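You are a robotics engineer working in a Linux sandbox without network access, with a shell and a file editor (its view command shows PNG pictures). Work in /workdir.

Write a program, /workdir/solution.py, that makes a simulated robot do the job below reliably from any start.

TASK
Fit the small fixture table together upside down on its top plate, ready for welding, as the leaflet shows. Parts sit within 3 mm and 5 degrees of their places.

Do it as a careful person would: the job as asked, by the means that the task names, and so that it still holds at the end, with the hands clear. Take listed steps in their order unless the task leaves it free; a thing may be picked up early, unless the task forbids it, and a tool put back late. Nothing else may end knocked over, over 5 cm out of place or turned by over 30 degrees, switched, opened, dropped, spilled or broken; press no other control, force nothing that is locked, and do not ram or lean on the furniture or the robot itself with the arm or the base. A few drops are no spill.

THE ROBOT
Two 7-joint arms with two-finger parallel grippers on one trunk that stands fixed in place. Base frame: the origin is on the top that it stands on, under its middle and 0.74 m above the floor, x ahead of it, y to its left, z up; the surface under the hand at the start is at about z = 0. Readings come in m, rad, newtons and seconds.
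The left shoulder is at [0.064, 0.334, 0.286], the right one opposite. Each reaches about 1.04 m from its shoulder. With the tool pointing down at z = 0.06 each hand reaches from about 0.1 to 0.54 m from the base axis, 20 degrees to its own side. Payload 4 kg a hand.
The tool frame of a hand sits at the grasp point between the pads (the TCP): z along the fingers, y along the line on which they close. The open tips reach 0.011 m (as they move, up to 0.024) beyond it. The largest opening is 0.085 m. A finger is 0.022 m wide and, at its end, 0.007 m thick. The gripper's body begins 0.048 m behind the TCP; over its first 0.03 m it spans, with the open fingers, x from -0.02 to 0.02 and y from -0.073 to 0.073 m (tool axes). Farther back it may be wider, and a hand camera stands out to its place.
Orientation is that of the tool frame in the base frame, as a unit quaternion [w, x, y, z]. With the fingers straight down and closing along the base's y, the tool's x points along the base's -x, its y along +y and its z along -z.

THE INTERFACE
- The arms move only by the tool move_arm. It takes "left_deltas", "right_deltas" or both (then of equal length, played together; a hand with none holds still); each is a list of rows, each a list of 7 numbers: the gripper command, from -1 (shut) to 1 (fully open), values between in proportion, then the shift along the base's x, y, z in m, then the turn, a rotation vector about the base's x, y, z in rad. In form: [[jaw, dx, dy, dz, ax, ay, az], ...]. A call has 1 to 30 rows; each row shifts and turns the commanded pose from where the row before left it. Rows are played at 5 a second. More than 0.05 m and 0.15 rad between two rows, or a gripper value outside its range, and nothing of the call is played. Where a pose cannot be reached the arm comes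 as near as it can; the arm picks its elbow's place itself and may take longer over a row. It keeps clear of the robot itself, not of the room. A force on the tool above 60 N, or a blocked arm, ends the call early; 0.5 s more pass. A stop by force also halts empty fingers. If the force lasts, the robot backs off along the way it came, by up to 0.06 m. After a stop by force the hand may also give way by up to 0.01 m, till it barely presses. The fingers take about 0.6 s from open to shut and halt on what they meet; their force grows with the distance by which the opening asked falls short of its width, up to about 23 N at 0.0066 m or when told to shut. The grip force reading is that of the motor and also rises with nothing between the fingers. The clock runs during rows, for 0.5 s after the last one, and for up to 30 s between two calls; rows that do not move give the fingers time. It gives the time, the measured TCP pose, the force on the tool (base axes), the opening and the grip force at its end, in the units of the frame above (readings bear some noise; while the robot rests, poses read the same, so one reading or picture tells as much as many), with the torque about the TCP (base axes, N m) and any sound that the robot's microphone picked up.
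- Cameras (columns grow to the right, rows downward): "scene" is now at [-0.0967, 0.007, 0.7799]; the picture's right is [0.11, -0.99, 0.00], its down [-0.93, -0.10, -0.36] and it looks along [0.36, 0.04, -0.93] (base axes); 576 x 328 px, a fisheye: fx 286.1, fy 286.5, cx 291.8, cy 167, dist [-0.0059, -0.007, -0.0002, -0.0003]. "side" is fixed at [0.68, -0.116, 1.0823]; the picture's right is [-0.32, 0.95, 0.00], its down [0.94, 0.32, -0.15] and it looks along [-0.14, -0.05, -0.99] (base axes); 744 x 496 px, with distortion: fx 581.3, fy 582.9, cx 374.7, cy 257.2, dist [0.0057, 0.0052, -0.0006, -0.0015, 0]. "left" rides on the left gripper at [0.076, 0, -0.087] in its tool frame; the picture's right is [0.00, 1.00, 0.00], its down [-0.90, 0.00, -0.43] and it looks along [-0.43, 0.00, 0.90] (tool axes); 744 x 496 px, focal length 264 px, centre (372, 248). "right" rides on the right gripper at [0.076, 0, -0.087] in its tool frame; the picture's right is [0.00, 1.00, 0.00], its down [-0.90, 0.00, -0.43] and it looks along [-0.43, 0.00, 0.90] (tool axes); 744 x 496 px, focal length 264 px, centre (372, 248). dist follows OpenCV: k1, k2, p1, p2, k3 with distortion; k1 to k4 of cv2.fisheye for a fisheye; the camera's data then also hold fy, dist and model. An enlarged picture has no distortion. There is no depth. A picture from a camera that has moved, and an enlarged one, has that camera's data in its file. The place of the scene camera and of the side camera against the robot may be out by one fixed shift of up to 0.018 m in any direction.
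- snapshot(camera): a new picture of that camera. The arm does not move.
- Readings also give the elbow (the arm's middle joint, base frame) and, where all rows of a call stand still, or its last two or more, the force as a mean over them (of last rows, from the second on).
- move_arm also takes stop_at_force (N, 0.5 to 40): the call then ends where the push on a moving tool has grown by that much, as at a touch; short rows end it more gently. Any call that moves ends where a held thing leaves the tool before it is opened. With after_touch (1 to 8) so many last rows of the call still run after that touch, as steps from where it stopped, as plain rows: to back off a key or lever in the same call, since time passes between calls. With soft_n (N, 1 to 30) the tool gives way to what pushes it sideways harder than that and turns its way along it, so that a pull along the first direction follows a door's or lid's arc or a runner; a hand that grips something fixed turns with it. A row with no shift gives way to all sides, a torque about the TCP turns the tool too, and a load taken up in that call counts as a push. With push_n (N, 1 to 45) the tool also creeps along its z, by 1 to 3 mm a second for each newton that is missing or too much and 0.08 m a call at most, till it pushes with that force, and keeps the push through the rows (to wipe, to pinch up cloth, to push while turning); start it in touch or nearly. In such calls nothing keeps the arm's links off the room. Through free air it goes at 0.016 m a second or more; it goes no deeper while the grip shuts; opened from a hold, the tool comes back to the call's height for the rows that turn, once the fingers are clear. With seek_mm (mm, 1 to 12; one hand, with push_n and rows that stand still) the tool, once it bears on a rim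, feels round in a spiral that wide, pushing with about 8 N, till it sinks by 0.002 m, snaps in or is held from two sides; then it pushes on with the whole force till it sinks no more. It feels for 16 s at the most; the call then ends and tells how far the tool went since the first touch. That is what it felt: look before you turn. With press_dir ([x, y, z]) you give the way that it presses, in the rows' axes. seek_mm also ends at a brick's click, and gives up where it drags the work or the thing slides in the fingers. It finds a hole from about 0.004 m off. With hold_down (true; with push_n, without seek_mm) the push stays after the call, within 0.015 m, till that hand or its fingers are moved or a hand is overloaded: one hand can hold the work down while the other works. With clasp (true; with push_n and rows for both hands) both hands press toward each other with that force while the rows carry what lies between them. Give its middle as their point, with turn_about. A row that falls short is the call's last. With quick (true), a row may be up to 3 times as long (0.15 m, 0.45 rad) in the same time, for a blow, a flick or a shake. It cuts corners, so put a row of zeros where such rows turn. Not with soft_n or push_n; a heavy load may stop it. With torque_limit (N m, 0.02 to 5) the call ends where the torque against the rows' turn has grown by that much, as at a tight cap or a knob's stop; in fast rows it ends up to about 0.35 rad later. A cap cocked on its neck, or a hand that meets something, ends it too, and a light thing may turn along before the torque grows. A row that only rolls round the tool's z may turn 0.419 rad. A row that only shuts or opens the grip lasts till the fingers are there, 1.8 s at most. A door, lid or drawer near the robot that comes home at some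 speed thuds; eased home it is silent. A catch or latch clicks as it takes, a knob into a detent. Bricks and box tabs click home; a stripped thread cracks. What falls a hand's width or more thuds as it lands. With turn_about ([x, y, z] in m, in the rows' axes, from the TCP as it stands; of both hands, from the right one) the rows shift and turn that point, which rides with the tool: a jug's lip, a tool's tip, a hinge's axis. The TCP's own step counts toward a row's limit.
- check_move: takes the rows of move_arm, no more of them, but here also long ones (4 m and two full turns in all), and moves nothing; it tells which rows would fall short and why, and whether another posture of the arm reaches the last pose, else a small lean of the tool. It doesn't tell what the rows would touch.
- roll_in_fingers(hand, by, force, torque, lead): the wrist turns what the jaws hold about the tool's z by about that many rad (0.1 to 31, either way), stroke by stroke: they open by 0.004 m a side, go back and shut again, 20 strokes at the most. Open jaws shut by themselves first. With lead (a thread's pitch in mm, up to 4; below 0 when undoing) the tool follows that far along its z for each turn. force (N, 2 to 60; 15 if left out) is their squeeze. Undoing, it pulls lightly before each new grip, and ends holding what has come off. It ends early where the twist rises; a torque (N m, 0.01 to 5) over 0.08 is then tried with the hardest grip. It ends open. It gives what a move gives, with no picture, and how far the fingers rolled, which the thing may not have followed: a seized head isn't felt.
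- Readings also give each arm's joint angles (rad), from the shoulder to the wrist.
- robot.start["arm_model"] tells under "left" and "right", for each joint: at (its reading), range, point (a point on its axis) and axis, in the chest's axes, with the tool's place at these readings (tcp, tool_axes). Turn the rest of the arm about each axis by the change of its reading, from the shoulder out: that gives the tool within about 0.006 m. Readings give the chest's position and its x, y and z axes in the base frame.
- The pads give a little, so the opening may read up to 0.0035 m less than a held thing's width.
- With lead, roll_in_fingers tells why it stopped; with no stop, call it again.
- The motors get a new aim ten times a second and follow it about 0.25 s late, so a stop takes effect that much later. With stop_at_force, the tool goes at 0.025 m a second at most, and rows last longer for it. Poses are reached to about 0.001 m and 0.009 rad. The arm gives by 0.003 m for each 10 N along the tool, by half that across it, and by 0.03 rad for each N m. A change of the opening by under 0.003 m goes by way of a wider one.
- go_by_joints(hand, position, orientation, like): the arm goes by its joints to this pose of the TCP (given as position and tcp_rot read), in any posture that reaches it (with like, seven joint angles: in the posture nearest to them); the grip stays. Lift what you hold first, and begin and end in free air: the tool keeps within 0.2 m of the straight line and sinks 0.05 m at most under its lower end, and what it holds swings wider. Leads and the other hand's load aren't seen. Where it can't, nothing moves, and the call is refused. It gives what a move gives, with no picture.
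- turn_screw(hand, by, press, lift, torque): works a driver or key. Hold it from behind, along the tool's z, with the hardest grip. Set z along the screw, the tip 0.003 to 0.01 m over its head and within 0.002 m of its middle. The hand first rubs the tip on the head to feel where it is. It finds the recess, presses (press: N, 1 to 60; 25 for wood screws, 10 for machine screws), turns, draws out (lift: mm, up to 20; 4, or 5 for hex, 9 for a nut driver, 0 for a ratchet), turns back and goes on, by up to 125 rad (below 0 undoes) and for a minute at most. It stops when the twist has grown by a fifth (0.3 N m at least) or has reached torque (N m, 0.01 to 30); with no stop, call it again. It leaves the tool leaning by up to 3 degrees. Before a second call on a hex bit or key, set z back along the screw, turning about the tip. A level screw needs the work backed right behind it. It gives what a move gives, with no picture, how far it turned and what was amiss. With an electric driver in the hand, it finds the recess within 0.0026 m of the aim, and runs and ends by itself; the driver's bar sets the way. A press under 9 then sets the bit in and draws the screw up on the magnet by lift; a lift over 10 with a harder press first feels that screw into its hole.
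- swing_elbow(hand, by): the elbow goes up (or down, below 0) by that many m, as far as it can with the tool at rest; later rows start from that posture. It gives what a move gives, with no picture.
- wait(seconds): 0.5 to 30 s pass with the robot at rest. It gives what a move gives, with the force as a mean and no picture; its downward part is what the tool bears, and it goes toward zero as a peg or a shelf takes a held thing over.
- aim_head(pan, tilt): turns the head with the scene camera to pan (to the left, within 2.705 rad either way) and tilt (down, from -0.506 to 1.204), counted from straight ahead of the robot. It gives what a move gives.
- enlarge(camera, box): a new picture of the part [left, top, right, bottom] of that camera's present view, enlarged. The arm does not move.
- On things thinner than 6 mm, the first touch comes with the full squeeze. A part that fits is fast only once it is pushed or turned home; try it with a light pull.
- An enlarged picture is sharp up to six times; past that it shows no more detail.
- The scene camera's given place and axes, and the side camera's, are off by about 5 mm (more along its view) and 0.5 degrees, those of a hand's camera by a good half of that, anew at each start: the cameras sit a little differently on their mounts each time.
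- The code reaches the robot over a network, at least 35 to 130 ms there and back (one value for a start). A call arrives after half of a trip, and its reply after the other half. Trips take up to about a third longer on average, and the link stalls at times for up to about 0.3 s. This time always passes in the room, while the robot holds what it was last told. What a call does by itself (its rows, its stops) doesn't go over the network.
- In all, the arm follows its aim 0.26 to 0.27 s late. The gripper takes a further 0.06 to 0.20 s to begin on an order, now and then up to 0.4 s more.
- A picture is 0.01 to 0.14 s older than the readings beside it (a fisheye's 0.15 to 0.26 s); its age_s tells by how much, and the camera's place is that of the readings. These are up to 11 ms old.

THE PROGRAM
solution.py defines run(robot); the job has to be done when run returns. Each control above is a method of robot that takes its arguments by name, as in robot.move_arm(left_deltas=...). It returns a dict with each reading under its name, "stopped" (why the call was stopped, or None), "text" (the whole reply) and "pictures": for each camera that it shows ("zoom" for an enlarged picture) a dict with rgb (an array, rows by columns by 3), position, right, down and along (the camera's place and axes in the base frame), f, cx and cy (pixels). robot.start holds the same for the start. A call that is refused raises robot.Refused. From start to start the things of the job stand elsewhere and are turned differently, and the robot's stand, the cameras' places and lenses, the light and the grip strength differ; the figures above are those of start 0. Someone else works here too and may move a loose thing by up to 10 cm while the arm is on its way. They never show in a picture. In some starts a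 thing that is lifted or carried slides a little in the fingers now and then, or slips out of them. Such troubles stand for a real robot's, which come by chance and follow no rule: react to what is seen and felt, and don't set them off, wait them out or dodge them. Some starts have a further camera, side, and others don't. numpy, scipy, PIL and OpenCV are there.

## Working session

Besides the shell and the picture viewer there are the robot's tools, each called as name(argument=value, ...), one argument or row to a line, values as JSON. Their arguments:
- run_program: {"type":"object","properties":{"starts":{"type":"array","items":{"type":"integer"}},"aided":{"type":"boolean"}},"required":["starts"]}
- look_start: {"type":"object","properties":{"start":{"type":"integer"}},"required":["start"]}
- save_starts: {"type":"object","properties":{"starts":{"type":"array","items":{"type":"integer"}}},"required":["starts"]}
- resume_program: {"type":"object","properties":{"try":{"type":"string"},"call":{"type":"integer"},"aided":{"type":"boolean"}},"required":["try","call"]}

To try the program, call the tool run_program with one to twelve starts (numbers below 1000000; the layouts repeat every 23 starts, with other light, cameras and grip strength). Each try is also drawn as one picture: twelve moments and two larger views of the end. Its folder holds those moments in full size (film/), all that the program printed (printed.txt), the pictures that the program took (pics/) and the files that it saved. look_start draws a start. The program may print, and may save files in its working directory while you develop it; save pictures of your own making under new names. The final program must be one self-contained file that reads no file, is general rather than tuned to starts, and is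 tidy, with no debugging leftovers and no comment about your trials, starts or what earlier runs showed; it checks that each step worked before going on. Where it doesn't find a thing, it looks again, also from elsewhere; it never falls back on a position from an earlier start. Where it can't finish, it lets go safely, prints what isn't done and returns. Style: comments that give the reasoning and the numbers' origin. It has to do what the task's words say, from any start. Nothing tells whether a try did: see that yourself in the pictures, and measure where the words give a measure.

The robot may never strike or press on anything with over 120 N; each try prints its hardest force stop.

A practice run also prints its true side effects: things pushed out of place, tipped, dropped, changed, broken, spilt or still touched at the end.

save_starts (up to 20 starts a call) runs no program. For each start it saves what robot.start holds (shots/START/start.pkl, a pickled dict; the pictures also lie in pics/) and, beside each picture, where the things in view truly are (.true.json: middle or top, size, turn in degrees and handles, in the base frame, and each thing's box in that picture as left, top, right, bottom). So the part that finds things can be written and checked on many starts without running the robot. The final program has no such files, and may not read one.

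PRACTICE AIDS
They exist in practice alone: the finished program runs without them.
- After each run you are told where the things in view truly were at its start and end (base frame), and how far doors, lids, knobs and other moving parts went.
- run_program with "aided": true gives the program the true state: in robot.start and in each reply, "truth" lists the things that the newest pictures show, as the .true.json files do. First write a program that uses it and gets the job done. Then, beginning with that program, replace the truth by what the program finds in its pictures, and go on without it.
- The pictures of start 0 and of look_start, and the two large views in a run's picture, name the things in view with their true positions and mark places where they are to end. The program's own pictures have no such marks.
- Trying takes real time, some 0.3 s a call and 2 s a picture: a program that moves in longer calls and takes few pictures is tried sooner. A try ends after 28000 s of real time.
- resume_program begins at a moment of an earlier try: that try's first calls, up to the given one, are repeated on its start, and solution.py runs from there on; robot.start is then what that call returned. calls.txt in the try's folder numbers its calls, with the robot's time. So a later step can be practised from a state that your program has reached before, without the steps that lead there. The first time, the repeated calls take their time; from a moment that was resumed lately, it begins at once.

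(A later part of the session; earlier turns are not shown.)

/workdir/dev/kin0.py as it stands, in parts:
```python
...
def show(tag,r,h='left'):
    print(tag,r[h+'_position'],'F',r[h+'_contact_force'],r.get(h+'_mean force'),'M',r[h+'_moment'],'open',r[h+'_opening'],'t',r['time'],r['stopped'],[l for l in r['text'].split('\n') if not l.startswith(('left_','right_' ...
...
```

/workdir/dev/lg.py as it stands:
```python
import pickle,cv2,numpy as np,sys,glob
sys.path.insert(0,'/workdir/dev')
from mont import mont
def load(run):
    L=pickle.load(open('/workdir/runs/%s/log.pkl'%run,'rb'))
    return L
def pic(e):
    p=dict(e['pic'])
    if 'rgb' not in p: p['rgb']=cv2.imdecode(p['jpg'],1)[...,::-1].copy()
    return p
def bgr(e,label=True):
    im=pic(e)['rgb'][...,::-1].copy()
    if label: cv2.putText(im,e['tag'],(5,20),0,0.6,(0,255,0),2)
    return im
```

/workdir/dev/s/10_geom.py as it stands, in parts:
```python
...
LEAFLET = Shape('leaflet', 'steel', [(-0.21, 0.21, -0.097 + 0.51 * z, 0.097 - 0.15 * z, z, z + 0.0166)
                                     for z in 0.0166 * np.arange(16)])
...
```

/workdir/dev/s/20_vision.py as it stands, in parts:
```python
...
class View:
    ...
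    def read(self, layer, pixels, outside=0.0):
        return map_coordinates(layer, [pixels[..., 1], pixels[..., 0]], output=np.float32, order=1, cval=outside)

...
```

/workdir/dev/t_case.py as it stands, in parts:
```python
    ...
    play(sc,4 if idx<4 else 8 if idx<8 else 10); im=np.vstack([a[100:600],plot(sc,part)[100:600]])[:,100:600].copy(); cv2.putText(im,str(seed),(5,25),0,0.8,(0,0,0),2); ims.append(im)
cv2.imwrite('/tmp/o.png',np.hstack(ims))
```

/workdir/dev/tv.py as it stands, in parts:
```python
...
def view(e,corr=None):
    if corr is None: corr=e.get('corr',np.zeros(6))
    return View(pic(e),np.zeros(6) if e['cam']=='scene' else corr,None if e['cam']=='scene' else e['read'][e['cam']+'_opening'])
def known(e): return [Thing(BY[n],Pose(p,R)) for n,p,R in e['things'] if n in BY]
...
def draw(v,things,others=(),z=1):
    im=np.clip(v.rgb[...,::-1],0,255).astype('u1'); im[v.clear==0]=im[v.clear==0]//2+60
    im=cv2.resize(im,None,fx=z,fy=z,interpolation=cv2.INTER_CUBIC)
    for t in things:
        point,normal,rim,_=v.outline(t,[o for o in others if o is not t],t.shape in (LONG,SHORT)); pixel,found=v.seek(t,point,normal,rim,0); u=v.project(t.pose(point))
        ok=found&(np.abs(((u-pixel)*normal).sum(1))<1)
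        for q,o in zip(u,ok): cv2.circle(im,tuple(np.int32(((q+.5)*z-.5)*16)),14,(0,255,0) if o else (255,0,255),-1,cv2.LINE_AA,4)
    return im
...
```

run_program(
  starts=[9,10,13,14,15,16,17,18,19,20,21,23],
  aided=true,
)

```text
start 9: the program ran to its end; ended at 1485 s after 826 calls; force stops 0; side effects: none; picture: runs/021_start9/film.png
truly, at the start (base frame, m): long rib middle [0.817, 0.175, 0.024], turned -90.0 degrees; short rib middle [0.217, 0.135, 0.024], turned -90.0 degrees; long rib middle [0.772, 0.175, 0.024], turned -90.0 degrees; short rib middle [0.172, 0.135, 0.024], turned -90.0 degrees; long rib middle [0.727, 0.175, 0.024], turned -90.0 degrees; short rib middle [0.127, 0.135, 0.024], turned -90.0 degrees; long rib middle [0.682, 0.175, 0.024], turned -90.0 degrees; short rib middle [0.082, 0.135, 0.024], turned -90.0 degrees; red leg frame middle [0.55, 0.298, 0.058], turned 171.0 degrees; red leg frame middle [0.24, 0.33, 0.058], turned 169.0 degrees; leaflet middle [0.546, -0.158, 0.133], turned -174.0 degrees; slotted top plate middle [0.45, 0.135, 0.003], turned -180.0 degrees
truly, at the end (base frame, m): long rib middle [0.45, 0.227, 0.021], turned 0.0 degrees; short rib middle [0.349, 0.135, 0.021], turned -90.0 degrees; long rib middle [0.45, 0.043, 0.021], turned 0.0 degrees; short rib middle [0.551, 0.135, 0.021], turned -90.0 degrees; long rib middle [0.45, 0.192, 0.021], turned 0.0 degrees; short rib middle [0.313, 0.135, 0.021], turned -90.0 degrees; long rib middle [0.45, 0.079, 0.021], turned 0.0 degrees; short rib middle [0.587, 0.135, 0.021], turned -90.0 degrees; red leg frame middle [0.332, 0.136, 0.063], turned 90.0 degrees; red leg frame middle [0.569, 0.135, 0.063], turned 90.0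 degrees; slotted top plate middle [0.45, 0.135, 0.003], turned 180.0 degrees; leaflet middle [0.546, -0.158, 0.133], turned -174.0 degrees
All ten parts are seen at their places.

start 10: the program ran to its end; ended at 911 s after 542 calls; force stops 0; side effects: none; picture: runs/021_start10/film.png
truly, at the start (base frame, m): long rib middle [0.817, 0.175, 0.024], turned -90.0 degrees; short rib middle [0.217, 0.135, 0.024], turned -90.0 degrees; long rib middle [0.772, 0.175, 0.024], turned -90.0 degrees; short rib middle [0.172, 0.135, 0.024], turned -90.0 degrees; long rib middle [0.728, 0.175, 0.024], turned -90.0 degrees; short rib middle [0.127, 0.135, 0.024], turned -90.0 degrees; long rib middle [0.683, 0.175, 0.024], turned -90.0 degrees; short rib middle [0.083, 0.135, 0.024], turned -90.0 degrees; red leg frame middle [0.547, 0.32, 0.058], turned 162.0 degrees; red leg frame middle [0.284, 0.344, 0.058], turned -178.0 degrees; leaflet middle [0.357, -0.174, 0.133], turned 169.0 degrees; slotted top plate middle [0.45, 0.135, 0.003], turned -180.0 degrees
truly, at the end (base frame, m): long rib middle [0.45, 0.043, 0.021], turned -180.0 degrees; short rib middle [0.552, 0.135, 0.021], turned -90.0 degrees; long rib middle [0.45, 0.227, 0.021], turned -180.0 degrees; short rib middle [0.349, 0.135, 0.021], turned -90.0 degrees; long rib middle [0.45, 0.079, 0.021], turned 0.0 degrees; short rib middle [0.587, 0.135, 0.021], turned -90.0 degrees; long rib middle [0.45, 0.191, 0.021], turned 0.0 degrees; short rib middle [0.313, 0.135, 0.021], turned -90.0 degrees; red leg frame middle [0.331, 0.134, 0.063], turned 90.0 degrees; red leg frame middle [0.569, 0.135, 0.063], turned 90.0 degrees; slotted top plate middle [0.45, 0.135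, 0.003], turned 180.0 degrees
All ten parts are seen at their places.

start 13: the program ran to its end; ended at 703 s after 413 calls; force stops 0; side effects: none; picture: runs/021_start13/film.png
truly, at the start (base frame, m): long rib middle [0.817, 0.175, 0.024], turned -90.0 degrees; short rib middle [0.217, 0.135, 0.024], turned -90.0 degrees; long rib middle [0.772, 0.175, 0.024], turned -90.0 degrees; short rib middle [0.172, 0.135, 0.024], turned -90.0 degrees; long rib middle [0.727, 0.175, 0.024], turned -90.0 degrees; short rib middle [0.127, 0.135, 0.024], turned -90.0 degrees; long rib middle [0.682, 0.175, 0.024], turned -90.0 degrees; short rib middle [0.082, 0.135, 0.024], turned -90.0 degrees; red leg frame middle [0.497, 0.33, 0.058], turned 16.0 degrees; red leg frame middle [0.257, 0.32, 0.058], turned 173.0 degrees; leaflet middle [0.525, -0.165, 0.133], turned 160.0 degrees; slotted top plate middle [0.45, 0.135, 0.003], turned -180.0 degrees
truly, at the end (base frame, m): long rib middle [0.45, 0.227, 0.021], turned 180.0 degrees; short rib middle [0.349, 0.135, 0.021], turned -90.0 degrees; long rib middle [0.45, 0.043, 0.021], turned 0.0 degrees; short rib middle [0.552, 0.135, 0.021], turned -90.0 degrees; long rib middle [0.45, 0.078, 0.021], turned 0.0 degrees; short rib middle [0.313, 0.135, 0.021], turned -90.0 degrees; long rib middle [0.45, 0.192, 0.021], turned 0.0 degrees; short rib middle [0.587, 0.135, 0.021], turned -90.0 degrees; red leg frame middle [0.456, 0.148, 0.058], turned -1.0 degrees; red leg frame middle [0.331, 0.136, 0.063], turned 90.0 degrees; slotted top plate middle [0.45, 0.135, 0.003], turned -180.0 degrees
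Not done: no leg frame can be gripped. Not fitted: leg frame.

start 14: the program ran to its end; ended at 698 s after 410 calls; force stops 0; side effects: none; picture: runs/021_start14/film.png
truly, at the start (base frame, m): long rib middle [0.817, 0.175, 0.024], turned -90.0 degrees; short rib middle [0.217, 0.135, 0.024], turned -90.0 degrees; long rib middle [0.772, 0.175, 0.024], turned -90.0 degrees; short rib middle [0.172, 0.135, 0.024], turned -90.0 degrees; long rib middle [0.727, 0.175, 0.024], turned -90.0 degrees; short rib middle [0.127, 0.135, 0.024], turned -90.0 degrees; long rib middle [0.682, 0.175, 0.024], turned -90.0 degrees; short rib middle [0.082, 0.135, 0.024], turned -90.0 degrees; red leg frame middle [0.546, 0.324, 0.058], turned 148.0 degrees; red leg frame middle [0.332, 0.328, 0.058], turned 164.0 degrees; leaflet middle [0.578, -0.115, 0.133], turned -172.0 degrees; slotted top plate middle [0.45, 0.135, 0.003], turned -180.0 degrees
truly, at the end (base frame, m): long rib middle [0.45, 0.227, 0.021], turned 180.0 degrees; short rib middle [0.349, 0.135, 0.021], turned -90.0 degrees; long rib middle [0.45, 0.043, 0.021], turned 0.0 degrees; short rib middle [0.551, 0.135, 0.021], turned -90.0 degrees; long rib middle [0.45, 0.079, 0.021], turned 0.0 degrees; short rib middle [0.313, 0.135, 0.021], turned -90.0 degrees; long rib middle [0.45, 0.192, 0.021], turned 0.0 degrees; short rib middle [0.587, 0.135, 0.021], turned -90.0 degrees; red leg frame middle [0.568, 0.135, 0.063], turned 90.0 degrees; red leg frame middle [0.33, 0.136, 0.063], turned 90.0 degrees; slotted top plate middle [0.45, 0.135, 0.003], turned -180.0 degrees; leaflet middle [0.578, -0.12, 0.133], turned -173.0 degrees
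All ten parts are seen at their places.

start 15: the program ran to its end; ended at 498 s after 311 calls; force stops 0; side effects: none; picture: runs/021_start15/film.png
truly, at the start (base frame, m): long rib middle [0.817, 0.175, 0.024], turned -90.0 degrees; short rib middle [0.217, 0.135, 0.024], turned -90.0 degrees; long rib middle [0.772, 0.175, 0.024], turned -90.0 degrees; short rib middle [0.172, 0.135, 0.024], turned -90.0 degrees; long rib middle [0.728, 0.175, 0.024], turned -90.0 degrees; short rib middle [0.127, 0.135, 0.024], turned -90.0 degrees; long rib middle [0.683, 0.175, 0.024], turned -90.0 degrees; short rib middle [0.083, 0.135, 0.024], turned -90.0 degrees; red leg frame middle [0.494, 0.318, 0.058], turned 0.0 degrees; red leg frame middle [0.281, 0.294, 0.058], turned 6.0 degrees; leaflet middle [0.412, -0.189, 0.133], turned 174.0 degrees; slotted top plate middle [0.45, 0.135, 0.003], turned -180.0 degrees
truly, at the end (base frame, m): long rib middle [0.45, 0.227, 0.021], turned -180.0 degrees; short rib middle [0.348, 0.135, 0.021], turned -90.0 degrees; long rib middle [0.45, 0.043, 0.021], turned 0.0 degrees; short rib middle [0.552, 0.135, 0.021], turned -90.0 degrees; long rib middle [0.45, 0.191, 0.021], turned 0.0 degrees; short rib middle [0.313, 0.135, 0.021], turned -90.0 degrees; long rib middle [0.45, 0.078, 0.021], turned 0.0 degrees; short rib middle [0.587, 0.135, 0.021], turned -90.0 degrees; red leg frame middle [0.33, 0.135, 0.063], turned -90.0 degrees; red leg frame middle [0.57, 0.136, 0.063], turned -90.0 degrees; slotted top plate middle [0.45, 0.135, 0.003], turned -180.0 degrees; leaflet middle [0.412, -0.189, 0.133], turned 174.0 degrees
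All ten parts are seen at their places.

start 16: the program ran to its end; ended at 473 s after 253 calls; force stops 0; side effects: none; picture: runs/021_start16/film.png
truly, at the start (base frame, m): long rib middle [0.817, 0.175, 0.024], turned -90.0 degrees; short rib middle [0.217, 0.135, 0.024], turned -90.0 degrees; long rib middle [0.772, 0.175, 0.024], turned -90.0 degrees; short rib middle [0.172, 0.135, 0.024], turned -90.0 degrees; long rib middle [0.728, 0.175, 0.024], turned -90.0 degrees; short rib middle [0.127, 0.135, 0.024], turned -90.0 degrees; long rib middle [0.683, 0.175, 0.024], turned -90.0 degrees; short rib middle [0.083, 0.135, 0.024], turned -90.0 degrees; red leg frame middle [0.518, 0.284, 0.058], turned -177.0 degrees; red leg frame middle [0.271, 0.329, 0.058], turned 23.0 degrees; leaflet middle [0.392, -0.152, 0.133], turned -179.0 degrees; slotted top plate middle [0.45, 0.135, 0.003], turned -180.0 degrees
truly, at the end (base frame, m): long rib middle [0.817, 0.175, 0.024], turned -90.0 degrees; short rib middle [0.217, 0.135, 0.024], turned -90.0 degrees; long rib middle [0.603, 0.111, 0.024], turned -47.0 degrees; short rib middle [0.172, 0.135, 0.024], turned -90.0 degrees; long rib middle [0.45, 0.198, 0.02], turned 0.0 degrees; short rib middle [0.127, 0.135, 0.024], turned -90.0 degrees; long rib middle [0.45, 0.078, 0.021], turned 0.0 degrees; short rib middle [0.083, 0.135, 0.024], turned -90.0 degrees; red leg frame middle [0.518, 0.335, 0.058], turned -180.0 degrees; red leg frame middle [0.271, 0.329, 0.058], turned 23.0 degrees; slotted top plate middle [0.45, 0.135, 0.003], turned 180.0 degrees
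Not done: there is no clear way for the hand. Not fitted: long rib, long rib, long rib, short rib, short rib, short rib, short rib, leg frame, leg frame.

start 17: the program ran to its end; ended at 768 s after 439 calls; force stops 0; side effects: none; picture: runs/021_start17/film.png
truly, at the start (base frame, m): long rib middle [0.817, 0.175, 0.024], turned -90.0 degrees; short rib middle [0.217, 0.135, 0.024], turned -90.0 degrees; long rib middle [0.772, 0.175, 0.024], turned -90.0 degrees; short rib middle [0.172, 0.135, 0.024], turned -90.0 degrees; long rib middle [0.728, 0.175, 0.024], turned -90.0 degrees; short rib middle [0.127, 0.135, 0.024], turned -90.0 degrees; long rib middle [0.683, 0.175, 0.024], turned -90.0 degrees; short rib middle [0.083, 0.135, 0.024], turned -90.0 degrees; red leg frame middle [0.564, 0.275, 0.058], turned 177.0 degrees; red leg frame middle [0.313, 0.317, 0.058], turned -178.0 degrees; leaflet middle [0.401, -0.158, 0.133], turned -159.0 degrees; slotted top plate middle [0.45, 0.135, 0.003], turned -180.0 degrees
truly, at the end (base frame, m): long rib middle [0.45, 0.043, 0.021], turned -180.0 degrees; short rib middle [0.552, 0.135, 0.021], turned -90.0 degrees; long rib middle [0.45, 0.227, 0.021], turned -180.0 degrees; short rib middle [0.348, 0.135, 0.021], turned -90.0 degrees; long rib middle [0.45, 0.079, 0.021], turned 0.0 degrees; short rib middle [0.587, 0.135, 0.021], turned -90.0 degrees; long rib middle [0.45, 0.191, 0.021], turned 0.0 degrees; short rib middle [0.313, 0.135, 0.021], turned 90.0 degrees; red leg frame middle [0.57, 0.134, 0.063], turned 90.0 degrees; red leg frame middle [0.331, 0.136, 0.063], turned 90.0 degrees; slotted top plate middle [0.45, 0.135, 0.003], turned -180.0 degrees
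All ten parts are seen at their places.

start 18: the program ran to its end; ended at 1491 s after 843 calls; force stops 0; side effects: none; picture: runs/021_start18/film.png
truly, at the start (base frame, m): long rib middle [0.817, 0.175, 0.024], turned -90.0 degrees; short rib middle [0.217, 0.135, 0.024], turned -90.0 degrees; long rib middle [0.772, 0.175, 0.024], turned -90.0 degrees; short rib middle [0.172, 0.135, 0.024], turned -90.0 degrees; long rib middle [0.728, 0.175, 0.024], turned -90.0 degrees; short rib middle [0.127, 0.135, 0.024], turned -90.0 degrees; long rib middle [0.683, 0.175, 0.024], turned -90.0 degrees; short rib middle [0.083, 0.135, 0.024], turned -90.0 degrees; red leg frame middle [0.516, 0.304, 0.058], turned -162.0 degrees; red leg frame middle [0.239, 0.319, 0.058], turned 21.0 degrees; leaflet middle [0.514, -0.188, 0.133], turned 178.0 degrees; slotted top plate middle [0.45, 0.135, 0.003], turned -180.0 degrees
truly, at the end (base frame, m): long rib middle [0.45, 0.227, 0.021], turned 0.0 degrees; short rib middle [0.215, 0.131, 0.034], turned -90.0 degrees; long rib middle [0.45, 0.043, 0.021], turned 0.0 degrees; short rib middle [0.172, 0.135, 0.024], turned -90.0 degrees; long rib middle [0.45, 0.191, 0.021], turned 180.0 degrees; short rib middle [0.127, 0.135, 0.024], turned -90.0 degrees; long rib middle [0.45, 0.085, 0.02], turned 0.0 degrees; short rib middle [0.083, 0.135, 0.024], turned -90.0 degrees; red leg frame middle [0.549, 0.343, 0.058], turned 180.0 degrees; red leg frame middle [0.239, 0.319, 0.058], turned 21.0 degrees; slotted top plate middle [0.45, 0.135, 0.003], turned 180.0 degrees
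Not done: there is no clear way for the hand. Not fitted: long rib, short rib, short rib, short rib, short rib, leg frame, leg frame.

start 19: the program ran to its end; ended at 462 s after 215 calls; force stops 0; side effects: none; picture: runs/021_start19/film.png
truly, at the start (base frame, m): long rib middle [0.817, 0.175, 0.024], turned -90.0 degrees; short rib middle [0.217, 0.135, 0.024], turned -90.0 degrees; long rib middle [0.772, 0.175, 0.024], turned -90.0 degrees; short rib middle [0.172, 0.135, 0.024], turned -90.0 degrees; long rib middle [0.727, 0.175, 0.024], turned -90.0 degrees; short rib middle [0.127, 0.135, 0.024], turned -90.0 degrees; long rib middle [0.682, 0.175, 0.024], turned -90.0 degrees; short rib middle [0.082, 0.135, 0.024], turned -90.0 degrees; red leg frame middle [0.536, 0.32, 0.058], turned -164.0 degrees; red leg frame middle [0.273, 0.301, 0.058], turned 172.0 degrees; leaflet middle [0.363, -0.138, 0.133], turned 179.0 degrees; slotted top plate middle [0.45, 0.135, 0.003], turned -180.0 degrees
truly, at the end (base frame, m): long rib middle [0.817, 0.175, 0.024], turned -90.0 degrees; short rib middle [0.217, 0.135, 0.024], turned -90.0 degrees; long rib middle [0.772, 0.175, 0.024], turned -90.0 degrees; short rib middle [0.172, 0.135, 0.024], turned -90.0 degrees; long rib middle [0.483, 0.114, 0.032], turned -86.0 degrees; short rib middle [0.127, 0.135, 0.024], turned -90.0 degrees; long rib middle [0.45, 0.072, 0.02], turned 0.0 degrees; short rib middle [0.082, 0.135, 0.024], turned -90.0 degrees; red leg frame middle [0.534, 0.339, 0.058], turned -179.0 degrees; red leg frame middle [0.273, 0.301, 0.058], turned 172.0 degrees; slotted top plate middle [0.45, 0.135, 0.003], turned -180.0 degrees; leaflet middle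 [0.363, -0.138, 0.133], turned 179.0 degrees
Not done: a part is lost. Not fitted: long rib, long rib, long rib, long rib, short rib, short rib, short rib, short rib, leg frame, leg frame.

start 20: the program ran to its end; ended at 752 s after 453 calls; force stops 0; side effects: none; picture: runs/021_start20/film.png
truly, at the start (base frame, m): long rib middle [0.817, 0.175, 0.024], turned -90.0 degrees; short rib middle [0.217, 0.135, 0.024], turned -90.0 degrees; long rib middle [0.772, 0.175, 0.024], turned -90.0 degrees; short rib middle [0.172, 0.135, 0.024], turned -90.0 degrees; long rib middle [0.727, 0.175, 0.024], turned -90.0 degrees; short rib middle [0.127, 0.135, 0.024], turned -90.0 degrees; long rib middle [0.682, 0.175, 0.024], turned -90.0 degrees; short rib middle [0.082, 0.135, 0.024], turned -90.0 degrees; red leg frame middle [0.53, 0.32, 0.058], turned -165.0 degrees; red leg frame middle [0.282, 0.303, 0.058], turned 8.0 degrees; leaflet middle [0.349, -0.168, 0.133], turned 173.0 degrees; slotted top plate middle [0.45, 0.135, 0.003], turned -180.0 degrees
truly, at the end (base frame, m): long rib middle [0.45, 0.227, 0.021], turned -180.0 degrees; short rib middle [0.349, 0.135, 0.021], turned -90.0 degrees; long rib middle [0.45, 0.043, 0.021], turned 0.0 degrees; short rib middle [0.552, 0.135, 0.021], turned -90.0 degrees; long rib middle [0.45, 0.192, 0.021], turned 0.0 degrees; short rib middle [0.313, 0.135, 0.021], turned -90.0 degrees; long rib middle [0.45, 0.079, 0.021], turned 0.0 degrees; short rib middle [0.587, 0.135, 0.021], turned -90.0 degrees; red leg frame middle [0.332, 0.134, 0.063], turned 90.0 degrees; red leg frame middle [0.57, 0.136, 0.063], turned -90.0 degrees; slotted top plate middle [0.45, 0.135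, 0.003], turned -180.0 degrees; leaflet middle [0.349, -0.168, 0.133], turned 173.0 degrees
All ten parts are seen at their places.

start 21: the program ran to its end; ended at 613 s after 370 calls; force stops 0; side effects: none; picture: runs/021_start21/film.png
truly, at the start (base frame, m): long rib middle [0.817, 0.175, 0.024], turned -90.0 degrees; short rib middle [0.217, 0.135, 0.024], turned -90.0 degrees; long rib middle [0.772, 0.175, 0.024], turned -90.0 degrees; short rib middle [0.172, 0.135, 0.024], turned -90.0 degrees; long rib middle [0.727, 0.175, 0.024], turned -90.0 degrees; short rib middle [0.127, 0.135, 0.024], turned -90.0 degrees; long rib middle [0.682, 0.175, 0.024], turned -90.0 degrees; short rib middle [0.082, 0.135, 0.024], turned -90.0 degrees; red leg frame middle [0.529, 0.297, 0.058], turned 174.0 degrees; red leg frame middle [0.306, 0.323, 0.058], turned 10.0 degrees; leaflet middle [0.368, -0.094, 0.133], turned 177.0 degrees; slotted top plate middle [0.45, 0.135, 0.003], turned -180.0 degrees
truly, at the end (base frame, m): long rib middle [0.45, 0.227, 0.021], turned 180.0 degrees; short rib middle [0.349, 0.135, 0.021], turned -90.0 degrees; long rib middle [0.45, 0.043, 0.021], turned 0.0 degrees; short rib middle [0.551, 0.135, 0.021], turned -90.0 degrees; long rib middle [0.45, 0.191, 0.021], turned 0.0 degrees; short rib middle [0.313, 0.135, 0.021], turned -90.0 degrees; long rib middle [0.45, 0.078, 0.021], turned 0.0 degrees; short rib middle [0.587, 0.135, 0.021], turned -90.0 degrees; red leg frame middle [0.331, 0.135, 0.063], turned 90.0 degrees; red leg frame middle [0.569, 0.134, 0.063], turned -90.0 degrees; slotted top plate middle [0.45, 0.135, 0.003], turned 180.0 degrees; leaflet middle [0.368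, -0.094, 0.133], turned 177.0 degrees
All ten parts are seen at their places.

start 23: the program ran to its end; ended at 877 s after 472 calls; force stops 0; side effects: none; picture: runs/021_start23/film.png
truly, at the start (base frame, m): long rib middle [0.702, -0.454, 0.024], turned -135.0 degrees; short rib middle [0.249, -0.058, 0.024], turned -135.0 degrees; long rib middle [0.67, -0.422, 0.024], turned -135.0 degrees; short rib middle [0.217, -0.026, 0.024], turned -135.0 degrees; long rib middle [0.638, -0.39, 0.024], turned -135.0 degrees; short rib middle [0.186, 0.005, 0.024], turned -135.0 degrees; long rib middle [0.606, -0.359, 0.024], turned -135.0 degrees; short rib middle [0.154, 0.037, 0.024], turned -135.0 degrees; red leg frame middle [0.559, -0.111, 0.058], turned 121.0 degrees; red leg frame middle [0.299, 0.136, 0.058], turned 120.0 degrees; leaflet middle [0.294, -0.53, 0.133], turned 123.0 degrees; slotted top plate middle [0.414, -0.223, 0.003], turned 135.0 degrees
truly, at the end (base frame, m): long rib middle [0.374, -0.262, 0.021], turned -45.0 degrees; short rib middle [0.486, -0.294, 0.021], turned -135.0 degrees; long rib middle [0.479, -0.157, 0.021], turned 135.0 degrees; short rib middle [0.342, -0.151, 0.021], turned -135.0 degrees; long rib middle [0.349, -0.287, 0.021], turned 135.0 degrees; short rib middle [0.511, -0.319, 0.021], turned -135.0 degrees; long rib middle [0.454, -0.182, 0.021], turned 135.0 degrees; short rib middle [0.317, -0.126, 0.021], turned -135.0 degrees; red leg frame middle [0.499, -0.307, 0.063], turned -135.0 degrees; red leg frame middle [0.257, 0.104, 0.058], turned -45.0 degrees
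Not done: there is no clear way for the hand. Not fitted: leg frame.
```

```bash
cd /workdir; python dev/brief.py 021 | cut -c1-1500; cat /tmp/s1.txt /tmp/s2.txt | cut -c1-200
```

```text
021_start9 | 0#28 aside | 0#39 HOOK long  22/24#46 !!drop#50 LOST#51 fallenT | 0#60 anew w8 | 1#101 w1 | 2#124 w1 | 3#147 HOOK long  8/15#155 !!drop#156 LOST#157 fallenT doubt doubt fallenF fallenT | 0#194 aside | 0#209 BLOCKED#218 | 0#218 anew HOOK long  3/5#243 !!drop#245 LOST#246 fallenF fallenF fallenF fallenF fallenF fallenF noview#347 fallenF noview#357 fallenF fallenT | 3#373 aside !!drop#385 LOST#386 fallenT | 3#396 anew w9F anew !!drop#446 LOST#447 fallenT | 3#456 BLOCKED#465 | 3#465 LOST#471 fallenT moved#480 | 3#480 aside | 3#491 | 3#497 DRAG#503 | 3#509 LOST#515 fallenT moved#524 | 3#524 DRAG#530 | 3#536 LOST#542 fallenT moved#551 NOPLAN#551 LOST#551 fallenT | 3#561 !!drop#571 LOST#572 fallenT | 3#581 DRAG#587 | 3#593 aside | 3#608 anew w0 | 4#647 w1 | 5#670 w2 | 6#695 w1 | 7#719 w0 | 8#742 HOOK leg f 14/16#750 !!drop#754 LOST#755 fallenT | 8#765 anew w2 | 9#802 w0 END t1484.7 cpu287
021_start10 | 0#30 HOOK long  14/29#37 !!drop#38 LOST#39 fallenT | 0#48 HOOK long  4/12#58 !!drop#59 LOST#60 fallenT | 0#69 anew w1 | 1#103 w1 | 2#127 w1 | 3#150 caught w9 | 4#184 w2 | 5#209 w0 | 6#232 HOOK short 7/14#239 !!drop#240 LOST#241 fallenT | 6#251 aside !!drop#263 LOST#264 fallenT | 6#273 DRAG#280 | 6#286 | 6#292 DRAG#298 | 6#304 aside !!drop#317 LOST#318 fallenT | 6#328 DRAG#334 | 6#340 aside | 6#355 anew w3 | 7#396 w0 | 8#418 HOOK leg f 8/13#426 !!drop#427 LOST#428 fallenT | 8#439 aside | 8#454 !!drop#463 LOST#464 JOINTS#475 fallenT | 8#478 !!drop#486 LOST#487 fallenT | 8#497 w0 | 9#519 w0 END t911.3 cpu103
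021_start13 | 0#28 aside HOOK leg f 3/7#35 !!drop#36 LOST#37 fallenT | 0#46 HOOK long  1/15#53 !!drop#54 LOST#55 fallenT | 0#64 HOOK long  4/15#74 !!drop#75 LOST#76 fallenT | 0#85 aside | 0#100 w2 | 1#124 aside | 1#140 anew w0 | 2#178 w6 | 3#206 w0 | 4#229 w1 | 5#252 w0 | 6#274 w0 | 7#296 w2 | 8#321 HOOK leg f 5/26#328 !!drop#329 LOST#330 fallenT | 8#340 w2 NOPLAN#365 LOST#365 fallenT doubt NOPLAN#381 LOST#381 fallenT doubt NOPLAN#396 LOST#396 fallenT doubt !!assemble GiveUp('no leg frame can be gripped') #412 END t703.1 cpu92
021_start14 JOINTS#9 | 0#30 aside HOOK leg f 2/15#37 !!drop#38 LOST#39 fallenF fallenF fallenF fallenF fallenT | 0#79 aside HOOK leg f 3/11#87 !!drop#88 LOST#89 fallenT | 0#99 aside | 0#110 HOOK long  9/21#117 MOVED leaflet [0.578, -0.115, 0.133] [0.578, -0.12, 0.133] -172.0 -173.0#118 !!drop#118 LOST#119 fallenT | 0#129 aside | 0#144 w0 | 1#166 aside | 1#181 anew w0 | 2#219 w1 | 3#242 w1 | 4#265 w0 | 5#287 w0 | 6#309 w1 | 7#332 w2 | 8#357 w3 | 9#383 w3 END t698.4 cpu99
021_start15 | 0#28 w0 | 1#50 w0 | 2#73 caught w9 | 3#107 w7 | 4#136 w2 | 5#161 w0 | 6#183 w0 | 7#206 w0 | 8#228 HOOK leg f 14/26#235 !!drop#236 LOST#237 fallenT | 8#255 anew w0 | 9#288 w0 END t498.2 cpu46
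021_start16 | 0#28 aside HOOK leg f 3/6#35 !!drop#37 LOST#38 fallenT | 0#47 aside | 0#58 w0 | 1#81 w1 | 2#105 HOOK long  9/16#112 !!drop#113 LOST#114 fallenT doubt doubt doubt fallenF fallenF fallenF fallenF fallenF fallenF fallenF NOROUTE#252 !!assemble GiveUp('there is no clear way for the hand') #252 END t472.9 cpu118
021_start17 | 0#30 aside HOOK leg f 11/16#37 !!drop#38 LOST#39 fallenT | 0#54 aside | 0#68 HOOK long  3/15#75 !!drop#76 LOST#77 fallenT | 0#87 anew w0 | 1#120 w3 | 2#145 w0 | 3#167 caught w9 | 4#201 w0 | 5#223 HOOK short 5/7#230 !!drop#234 LOST#235 fallenT | 5#245 anew w3 | 6#285 w0 | 7#307 w0 | 8#329 w0 | 9#352 HOOK leg f 0/16#359 !!drop#360 LOST#361 JOINTS#377 fallenT | 9#392 !!drop#400 LOST#401 fallenT doubt | 9#416 w0 END t767.9 cpu101
021_start18 | 0#28 aside | 0#39 !!drop#47 LOST#48 fallenT | 0#57 HOOK long  17/24#65 !!drop#66 LOST#67 fallenT | 0#76 anew w0 | 1#109 HOOK long  17/29#116 !!drop#117 LOST#118 fallenT | 1#127 aside HOOK leg f 3/6#134 | 1#138 aside | 1#153 anew w0 doubt LOST#197 fallenT | 2#207 w0 | 3#229 !!drop#237 LOST#238 fallenT | 3#247 BLOCKED#256 | 3#256 anew w6 | 4#300 w13F anew w9F caught w9 doubt doubt doubt doubt LOST#392 fallenT fallenT | 2#408 aside | 2#422 anew w6 doubt doubt doubt LOST#477 fallenT fallenF fallenF fallenF fallenF fallenF fallenF fallenF fallenF noview#611 fallenF noview#627 fallenF fallenF fallenF fallenF fallenT | 0#691 LOST#697 fallenT moved#706 | 0#706 LOST#712 fallenF fallenT moved#728 | 0#728 LOST#734 fallenF fallenF fallenF fallenF fallenF fallenF fallenF fallenF NOROUTE#842 !!advance GiveUp('there is no clear way for the hand') []#842 !!assemble GiveUp('there is no clear way for the hand') #842 END t1490.5 cpu368
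021_start19 | 0#28 aside HOOK leg f 5/7#35 !!drop#37 LOST#38 fallenT | 0#48 w0 | 1#70 HOOK long  8/29#77 !!drop#78 LOST#79 fallenT doubt doubt fallenF fallenF fallenF fallenF fallenF noview#149 fallenF noview#160 fallenF fallenF fallenF fallenF fallenF fallenF fallenF !!assemble GiveUp('a part is lost') #214 END t461.7 cpu139
021_start20 | 0#28 aside | 0#39 w1 | 1#62 w0 | 2#84 w0 | 3#106 w0 | 4#128 w2 | 5#152 w0 | 6#174 w0 | 7#197 HOOK short 13/15#204 !!drop#208 LOST#209 fallenT | 7#219 anew w0 | 8#257 HOOK leg f 2/26#265 !!drop#266 LOST#267 fallenT | 8#293 w0 | 9#316 HOOK leg f 10/17#323 !!drop#324 LOST#325 fallenT | 9#335 HOOK leg f 1/8#345 !!drop#346 LOST#347 fallenT doubt | 9#363 anew w9F anew w9F w9F w0 END t751.6 cpu79
021_start21 | 0#28 aside | 0#39 w0 | 1#61 HOOK long  10/15#68 !!drop#69 LOST#70 fallenT | 1#79 anew w2 | 2#114 w2 | 3#138 w0 | 4#160 HOOK short 2/6#167 !!drop#168 LOST#169 fallenT | 4#179 HOOK short 2/5#189 anew !!drop#193 LOST#194 fallenT | 4#203 anew w1 | 5#237 w0 | 6#259 w0 | 7#281 w0 | 8#303 w0 | 9#326 HOOK leg f 5/17#333 !!drop#334 LOST#335 fallenT | 9#346 w0 END t612.7 cpu71
021_start23 noview#16 | 0#26 aside | 0#37 w4 | 1#63 w3 | 2#89 w0 | 3#111 HOOK long  4/16#118 !!drop#119 LOST#120 MOVED leaflet [0.294, -0.53, 0.133] [0.228, -0.569, 0.133] 123.0 128.0#128 MOVED leaflet [0.228, -0.569, 0.133] [0.22, -0.577, 0.133] 128.0 126.0#135 noview#140 fallenF noview#155 fallenF fallenT | 3#164 HOOK long  8/16#178 !!drop#179 LOST#180 fallenT doubt doubt MOVED leaflet [0.219, -0.578, 0.133] [0.197, -0.583, 0.133] 126.0 131.0#202 noview#204 MOVED leaflet [0.197, -0.583, 0.133] [0.162, -0.61, 0.133] 131.0 135.0#208 fallenF fallenT | 1#219 aside | 1#233 aside | 1#248 anew w8 | 3#294 w3 | 4#320 w0 | 5#342 w0 | 6#364 w0 | 7#386 HOOK short 12/14#393 !!drop#397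 LOST#398 fallenT | 8#407 w0 | 9#430 HOOK leg f 5/14#438 !!drop#439 LOST#440 fallenT | 9#450 aside | 9#467 JOINTS#471 NOROUTE#471 !!advance GiveUp('there is no clear way for the hand') []#471 !!assemble GiveUp('there is no clear way for the hand') #471 END t876.5 cpu173
405 020_start12 8 (0.442 0.286 0.039 y-16 t117) False top! NO PLAN 9 cpu 0
424 020_start6 8 (0.492 0.288 0.043 y156 t122) False top! NO PLAN 9 cpu 0
426 020_start9 8 (0.522 0.300 0.015 y1 t90) False top! NO PLAN 9 cpu 0
448 020_start6 9 (0.289 0.274 0.035 y6 t111) False NO PLAN 9 cpu 0
463 020_start10 9 (0.288 0.249 0.039 y-172 t117) False NO PLAN 9 cpu 0
465 020_start12 8 (0.523 0.308 0.034 y-10 t111) False top! NO PLAN 9 cpu 0
470 020_start2 9 (0.287 0.289 0.047 y-176 t88) False NO PLAN 9 cpu 0
477 020_start12 9 (0.332 0.293 0.034 y-5 t111) False NO PLAN 9 cpu 0
485 020_start8 9 (0.524 0.276 0.037 y-178 t114) False NO PLAN 9 cpu 0
487 020_start10 9 (0.294 0.282 0.048 y169 t88) False NO PLAN 9 cpu 0
503 019_start22 8 (0.341 0.276 0.037 y30 t114) False NO PLAN 8 cpu 0
517 020_start1 9 (0.255 0.277 0.040 y169 t90) False NO PLAN 9 cpu 0
bad 12 of 120 [405, 424, 426, 448, 463, 465, 470, 477, 485, 487, 503, 517]
210 020_start9 2 (0.563 0.237 0.033 y54 t98) False top side top! face face side face face side face face side face face side face face side face face side face face side face face side face face side 
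bad 1 of 300 [210]
```

```bash
cd /workdir && awk '/#77 /,/#150 /' runs/021_start19/trace.txt | cut -c1-190 | grep -v "route\|both_sides" | head -70; cat dev/t_fallen.py; cat dev/mont.py
```

```text
 148.3 c26 #77    < pick True vs truth [-0.2 -0.5 -0.4] yaw -0.2 tilt 0.1/0
 148.3 c26 #77    > seat (-0.0000 0.0565 0.0185 y-0.0 t0) True
 148.3 c26 #77      HOOK long  8/29
 155.3 c26 #78      ! travel Dropped() 
 155.3 c26 #78     ! seat Dropped() 
 155.3 c26 #78    ! advance Dropped() [([0.817, 0.175, 0.024], -90.0, 0), ([0.772, 0.175, 0.024], -90.0, 0), ([0.483, 0.114, 0.032], -86.0, 89), ([0.45, 0.072, 0.02], 0.0, 23)]
 156.8 c26 #79   > find_lost [0.456 0.191 0.175]
 161.5 c26 #82     picture 17
 161.5 c26 #82    < track_plate True 0.82 0.80 0.84 plate@(0.4494 0.1350 0.0025 y-0.0 t0) vs truth [ 0.6 -0.  -0.5] yaw -0.0 tilt 0.0/0
 161.5 c26 #82    > add_fallen long rib . [0.456 0.191 0.000]
 161.5 c27 #82     < rough_poses x3 
 166.8 c27 #85       picture 18
 171.7 c27 #87         elbow 0.04134067509479111 [0.0687, 0.2264, 0.6946] [ 1.1 -0.9 -0.2] 
 172.8 c27 #89       picture 19
 172.8 c35 #89     < lie_of 0.90 long rib@(0.4824 0.1146 0.0319 y94.4 t89) vs truth [-0.6 -0.5 -0.1] yaw 0.4 tilt 89.2/89 cpu 7.6
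 172.8 c35 #89     < note long rib@(0.4824 0.1146 0.0319 y94.4 t89) loose
 172.8 c35 #89    < add_fallen True cpu 8.1
 172.8 c35 #89    > check_parts x1
 172.8 c35 #89     < doubted True long rib@(0.4494 0.0785 0.0210 y-0.0 t0) 0.21 0.19 0.22 (0.4475 0.0770 0.0202 y-0.3 t1) vs truth [-0.6  6.5  1. ] yaw -0.0 tilt 0.0/23
 186.0 c35 #92       picture 20
 189.1 c35 #95       picture 21
 189.1 c35 #95     < doubted True long rib@(0.4494 0.0785 0.0210 y-0.0 t0) 0.08 0.06 0.11 (0.4485 0.0777 0.0175 y0.3 t1) vs truth [-0.6  6.5  1. ] yaw -0.0 tilt 0.0/23
 189.1 c35 #95     < measure 0.09 long rib@(0.4486 0.0742 0.0171 y-0.9 t4) vs truth [-1.4  2.2 -2.9] yaw -0.9 tilt 4.5/23 0.12 0.04 0.20
 189.1 c35 #95    > add_fallen long rib . [0.456 0.191 0.000]
 189.1 c36 #95     < rough_poses x1 
 193.1 c36 #98       picture 22
 196.2 c36 #101       picture 23
 196.2 c44 #101     < lie_of 0.49 long rib@(0.4456 0.0563 0.0176 y3.5 t22) vs truth [ -4.4 -15.7  -2.4] yaw 3.5 tilt 22.2/23 cpu 8.0
 196.2 c44 #101    < add_fallen False cpu 8.6
 208.2 c44 #104     picture 24
 208.2 c44 #104    < track_plate True 0.94 0.98 0.88 plate@(0.4491 0.1352 0.0024 y0.0 t0) vs truth [ 0.9 -0.2 -0.6] yaw 0.0 tilt 0.0/0
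 208.2 c44 #104    > add_fallen long rib . [0.706 0.191 0.000]
 208.2 c45 #104     < rough_poses x2 
 211.4 c45 #105          move [] pos-aim [4.5 1.2 4.5] z 223.8 F [-0.2 -0.1 -0.5] o 85.3  
 212.6 c45 #107       picture 25
 215.7 c45 #110       picture 26
 215.7 c49 #110     < lie_of 0.39 long rib@(0.4542 0.0546 0.0107 y0.7 t52) vs truth [  4.2 -17.4  -9.3] yaw 0.7 tilt 51.9/23 cpu 4.2
 224.8 c49 #113       picture 27
 228.6 c49 #116       picture 28
 228.6 c53 #116     < lie_of 0.20 long rib@(0.6830 0.2237 0.0008 y90.3 t75) vs truth [-48.7 -89.  -23.2] yaw 0.3 tilt 75.5/0 cpu 4.1
 228.6 c53 #116    < add_fallen False cpu 9.0
 228.6 c53 #116    > check_parts x1
 228.6 c54 #116    > add_fallen long rib . [0.706 0.191 0.000]
 228.6 c54 #116     < rough_poses x2 
 238.2 c54 #119       picture 29
 241.3 c54 #122       picture 30
 241.3 c59 #122     < lie_of 0.36 long rib@(0.4346 0.0505 0.0053 y0.1 t96) vs truth [-15.4 -21.5 -14.7] yaw 0.1 tilt 96.2/23 cpu 4.4
 250.4 c59 #125       picture 31
 254.2 c59 #128       picture 32
 254.2 c63 #128     < lie_of 0.19 long rib@(0.6826 0.2034 0.0002 y90.4 t71) vs truth [-28.4 -89.4 -23.8] yaw 0.4 tilt 71.2/0 cpu 4.2
 254.2 c63 #128    < add_fallen False cpu 9.4
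 263.3 c63 #131     picture 33
 263.3 c63 #131    < track_plate True 0.95 0.88 0.99 plate@(0.4490 0.1356 0.0024 y0.1 t0) vs truth [ 1.  -0.6 -0.6] yaw 0.1 tilt 0.0/0
 263.3 c63 #131    > add_fallen long rib . [0.581 0.408 0.000]
 263.3 c64 #131     < rough_poses x1 
 266.8 c64 #134       picture 34
 270.0 c64 #137       picture 35
 270.0 c69 #137     < lie_of 0.02 long rib@(0.7953 0.4438 -0.0009 y0.5 t48) vs truth [-268.8  -21.7  -24.9] yaw -89.5 tilt 48.1/0 cpu 4.9
 270.0 c69 #137    < add_fallen False cpu 5.5
 270.0 c69 #137    > check_parts x1
 270.0 c69 #137    > add_fallen long rib . [0.581 0.408 0.000]
 270.0 c69 #137     < rough_poses x1 
 278.9 c69 #140       picture 36
 282.0 c69 #143       picture 37
 282.0 c74 #143     < lie_of 0.04 long rib@(0.7682 0.4413 0.0003 y3.0 t64) vs truth [-266.3   -3.8  -23.7] yaw -87.0 tilt 63.9/0 cpu 4.7
 282.0 c74 #143    < add_fallen False cpu 5.3
 291.6 c74 #146     picture 38
 291.6 c74 #146    < track_plate True 0.81 0.80 0.83 plate@(0.4494 0.1354 0.0024 y0.0 t0) vs truth [ 0.6 -0.4 -0.6] yaw 0.0 tilt 0.0/0
 291.6 c74 #146    > add_fallen long rib . [0.331 0.408 0.000]
 291.6 c75 #146     < rough_poses x2 
exec(open('/workdir/dev/tv.py').read())
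import os
def episodes(pat):
    for d in sorted(glob.glob('/workdir/runs/'+pat)):
        run=os.path.basename(d)
        if not os.path.exists(d+'/log.pkl'): continue
        L=load(run); seen=set()
        for i,e in enumerate(L):
            if not e['tag'].endswith('find_lost/look') or not e.get('truth'): continue
            pairs=[]; k=i+1
            while k+1<len(L) and 'both_sides' in L[k]['tag']: pairs.append((L[k],L[k+1])); k+=2
            job=job_of(run,e)
            for t in e['truth']:
                sh=SH.get(t['name'])
                if sh and job.scene.missing(sh) and all(np.linalg.norm(p.pose.p-t['centre'])>0.005 for p in job.scene.parts(sh)):
                    key=tuple(t['centre'])
                    def off(pr): return sum(np.linalg.norm(view(x).project(np.array(t['centre'],float))-(372,168)) for x in pr)
                    pairs.sort(key=off)
                    if key not in seen and pairs and off(pairs[0])<160: seen.add(key); yield run,i,e,pairs[0],job,t,sh
if __name__=='__main__':
  for pat in sys.argv[1:]:
    for run,i,e,pair,job,t,sh in episodes(pat):
        v=view(e); c0=time.process_time(); tt=tthing(t)
        around=at_height(tt.pose.p,0)+(0.04,0.03,0)
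        poses=job.rough_poses(sh,v,around)
        rank=next((k for k,p in enumerate(poses) if in_line(p,tt.pose,0.025)),None)
        pose=poses[rank] if rank is not None else level(at_height(tt.pose.p,0.025),bearing(tt.pose.R[:,0]))
        m,part=job.lie_of(sh,pose,[v,view(pair[0]),view(pair[1])])
        print(run,i,t['name'][0],t['centre'],t['tilt'],'rank',rank,'of',len(poses),'match %.2f'%m,vs(part,[t]).round(1),'cpu %.1f'%(time.process_time()-c0),flush=True)
import cv2,sys,numpy as np
def mont(ims,nx,out,scale=1.0):
    ims=[cv2.imread(i) if isinstance(i,str) else i for i in ims]
    h=max(i.shape[0] for i in ims); w=max(i.shape[1] for i in ims)
    ims=[cv2.copyMakeBorder(i,0,h-i.shape[0],0,w-i.shape[1],0) for i in ims]
    while len(ims)%nx: ims.append(np.zeros_like(ims[0]))
    m=np.vstack([np.hstack(ims[i:i+nx]) for i in range(0,len(ims),nx)])
    if scale!=1: m=cv2.resize(m,None,fx=scale,fy=scale,interpolation=cv2.INTER_AREA)
    cv2.imwrite(out,m)
if __name__=='__main__': mont(sys.argv[3:],int(sys.argv[1]),'/tmp/a.png',float(sys.argv[2]))
```

```bash
cd /workdir && cat > dev/show.py <<'E'
exec(open('/workdir/dev/tv.py').read())
# show.py RUN k k k ... : pictures with what was believed
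run=sys.argv[1]; L=load(run); ims=[]
for k in sys.argv[2:]:
    e=L[int(k)]; v=view(e); T=known(e); im=draw(v,[t for t in T if t.shape is not LEAFLET],T,1); cv2.putText(im,'%s #%d'%(k,e['n']),(5,20),0,0.6,(0,255,255),2); ims.append(im)
while len(ims)%2 and len(ims)>1: ims.append(ims[0]*0)
cv2.imwrite('/tmp/o.png',np.vstack([np.hstack(ims[i:i+2]) for i in range(0,len(ims),2)]))
E
grep -n "picture" runs/021_start19/trace.txt | sed -n '14,20p'; python dev/show.py 021_start19 15 16 17 18
```

```text
66: 121.6 c24 #58     picture 13
76: 134.3 c24 #67      picture 14
77: 137.1 c24 #70      picture 15
83: 141.7 c25 #73      picture 16
96: 161.5 c26 #82     picture 17
101: 166.8 c27 #85       picture 18
103: 172.8 c27 #89       picture 19
```

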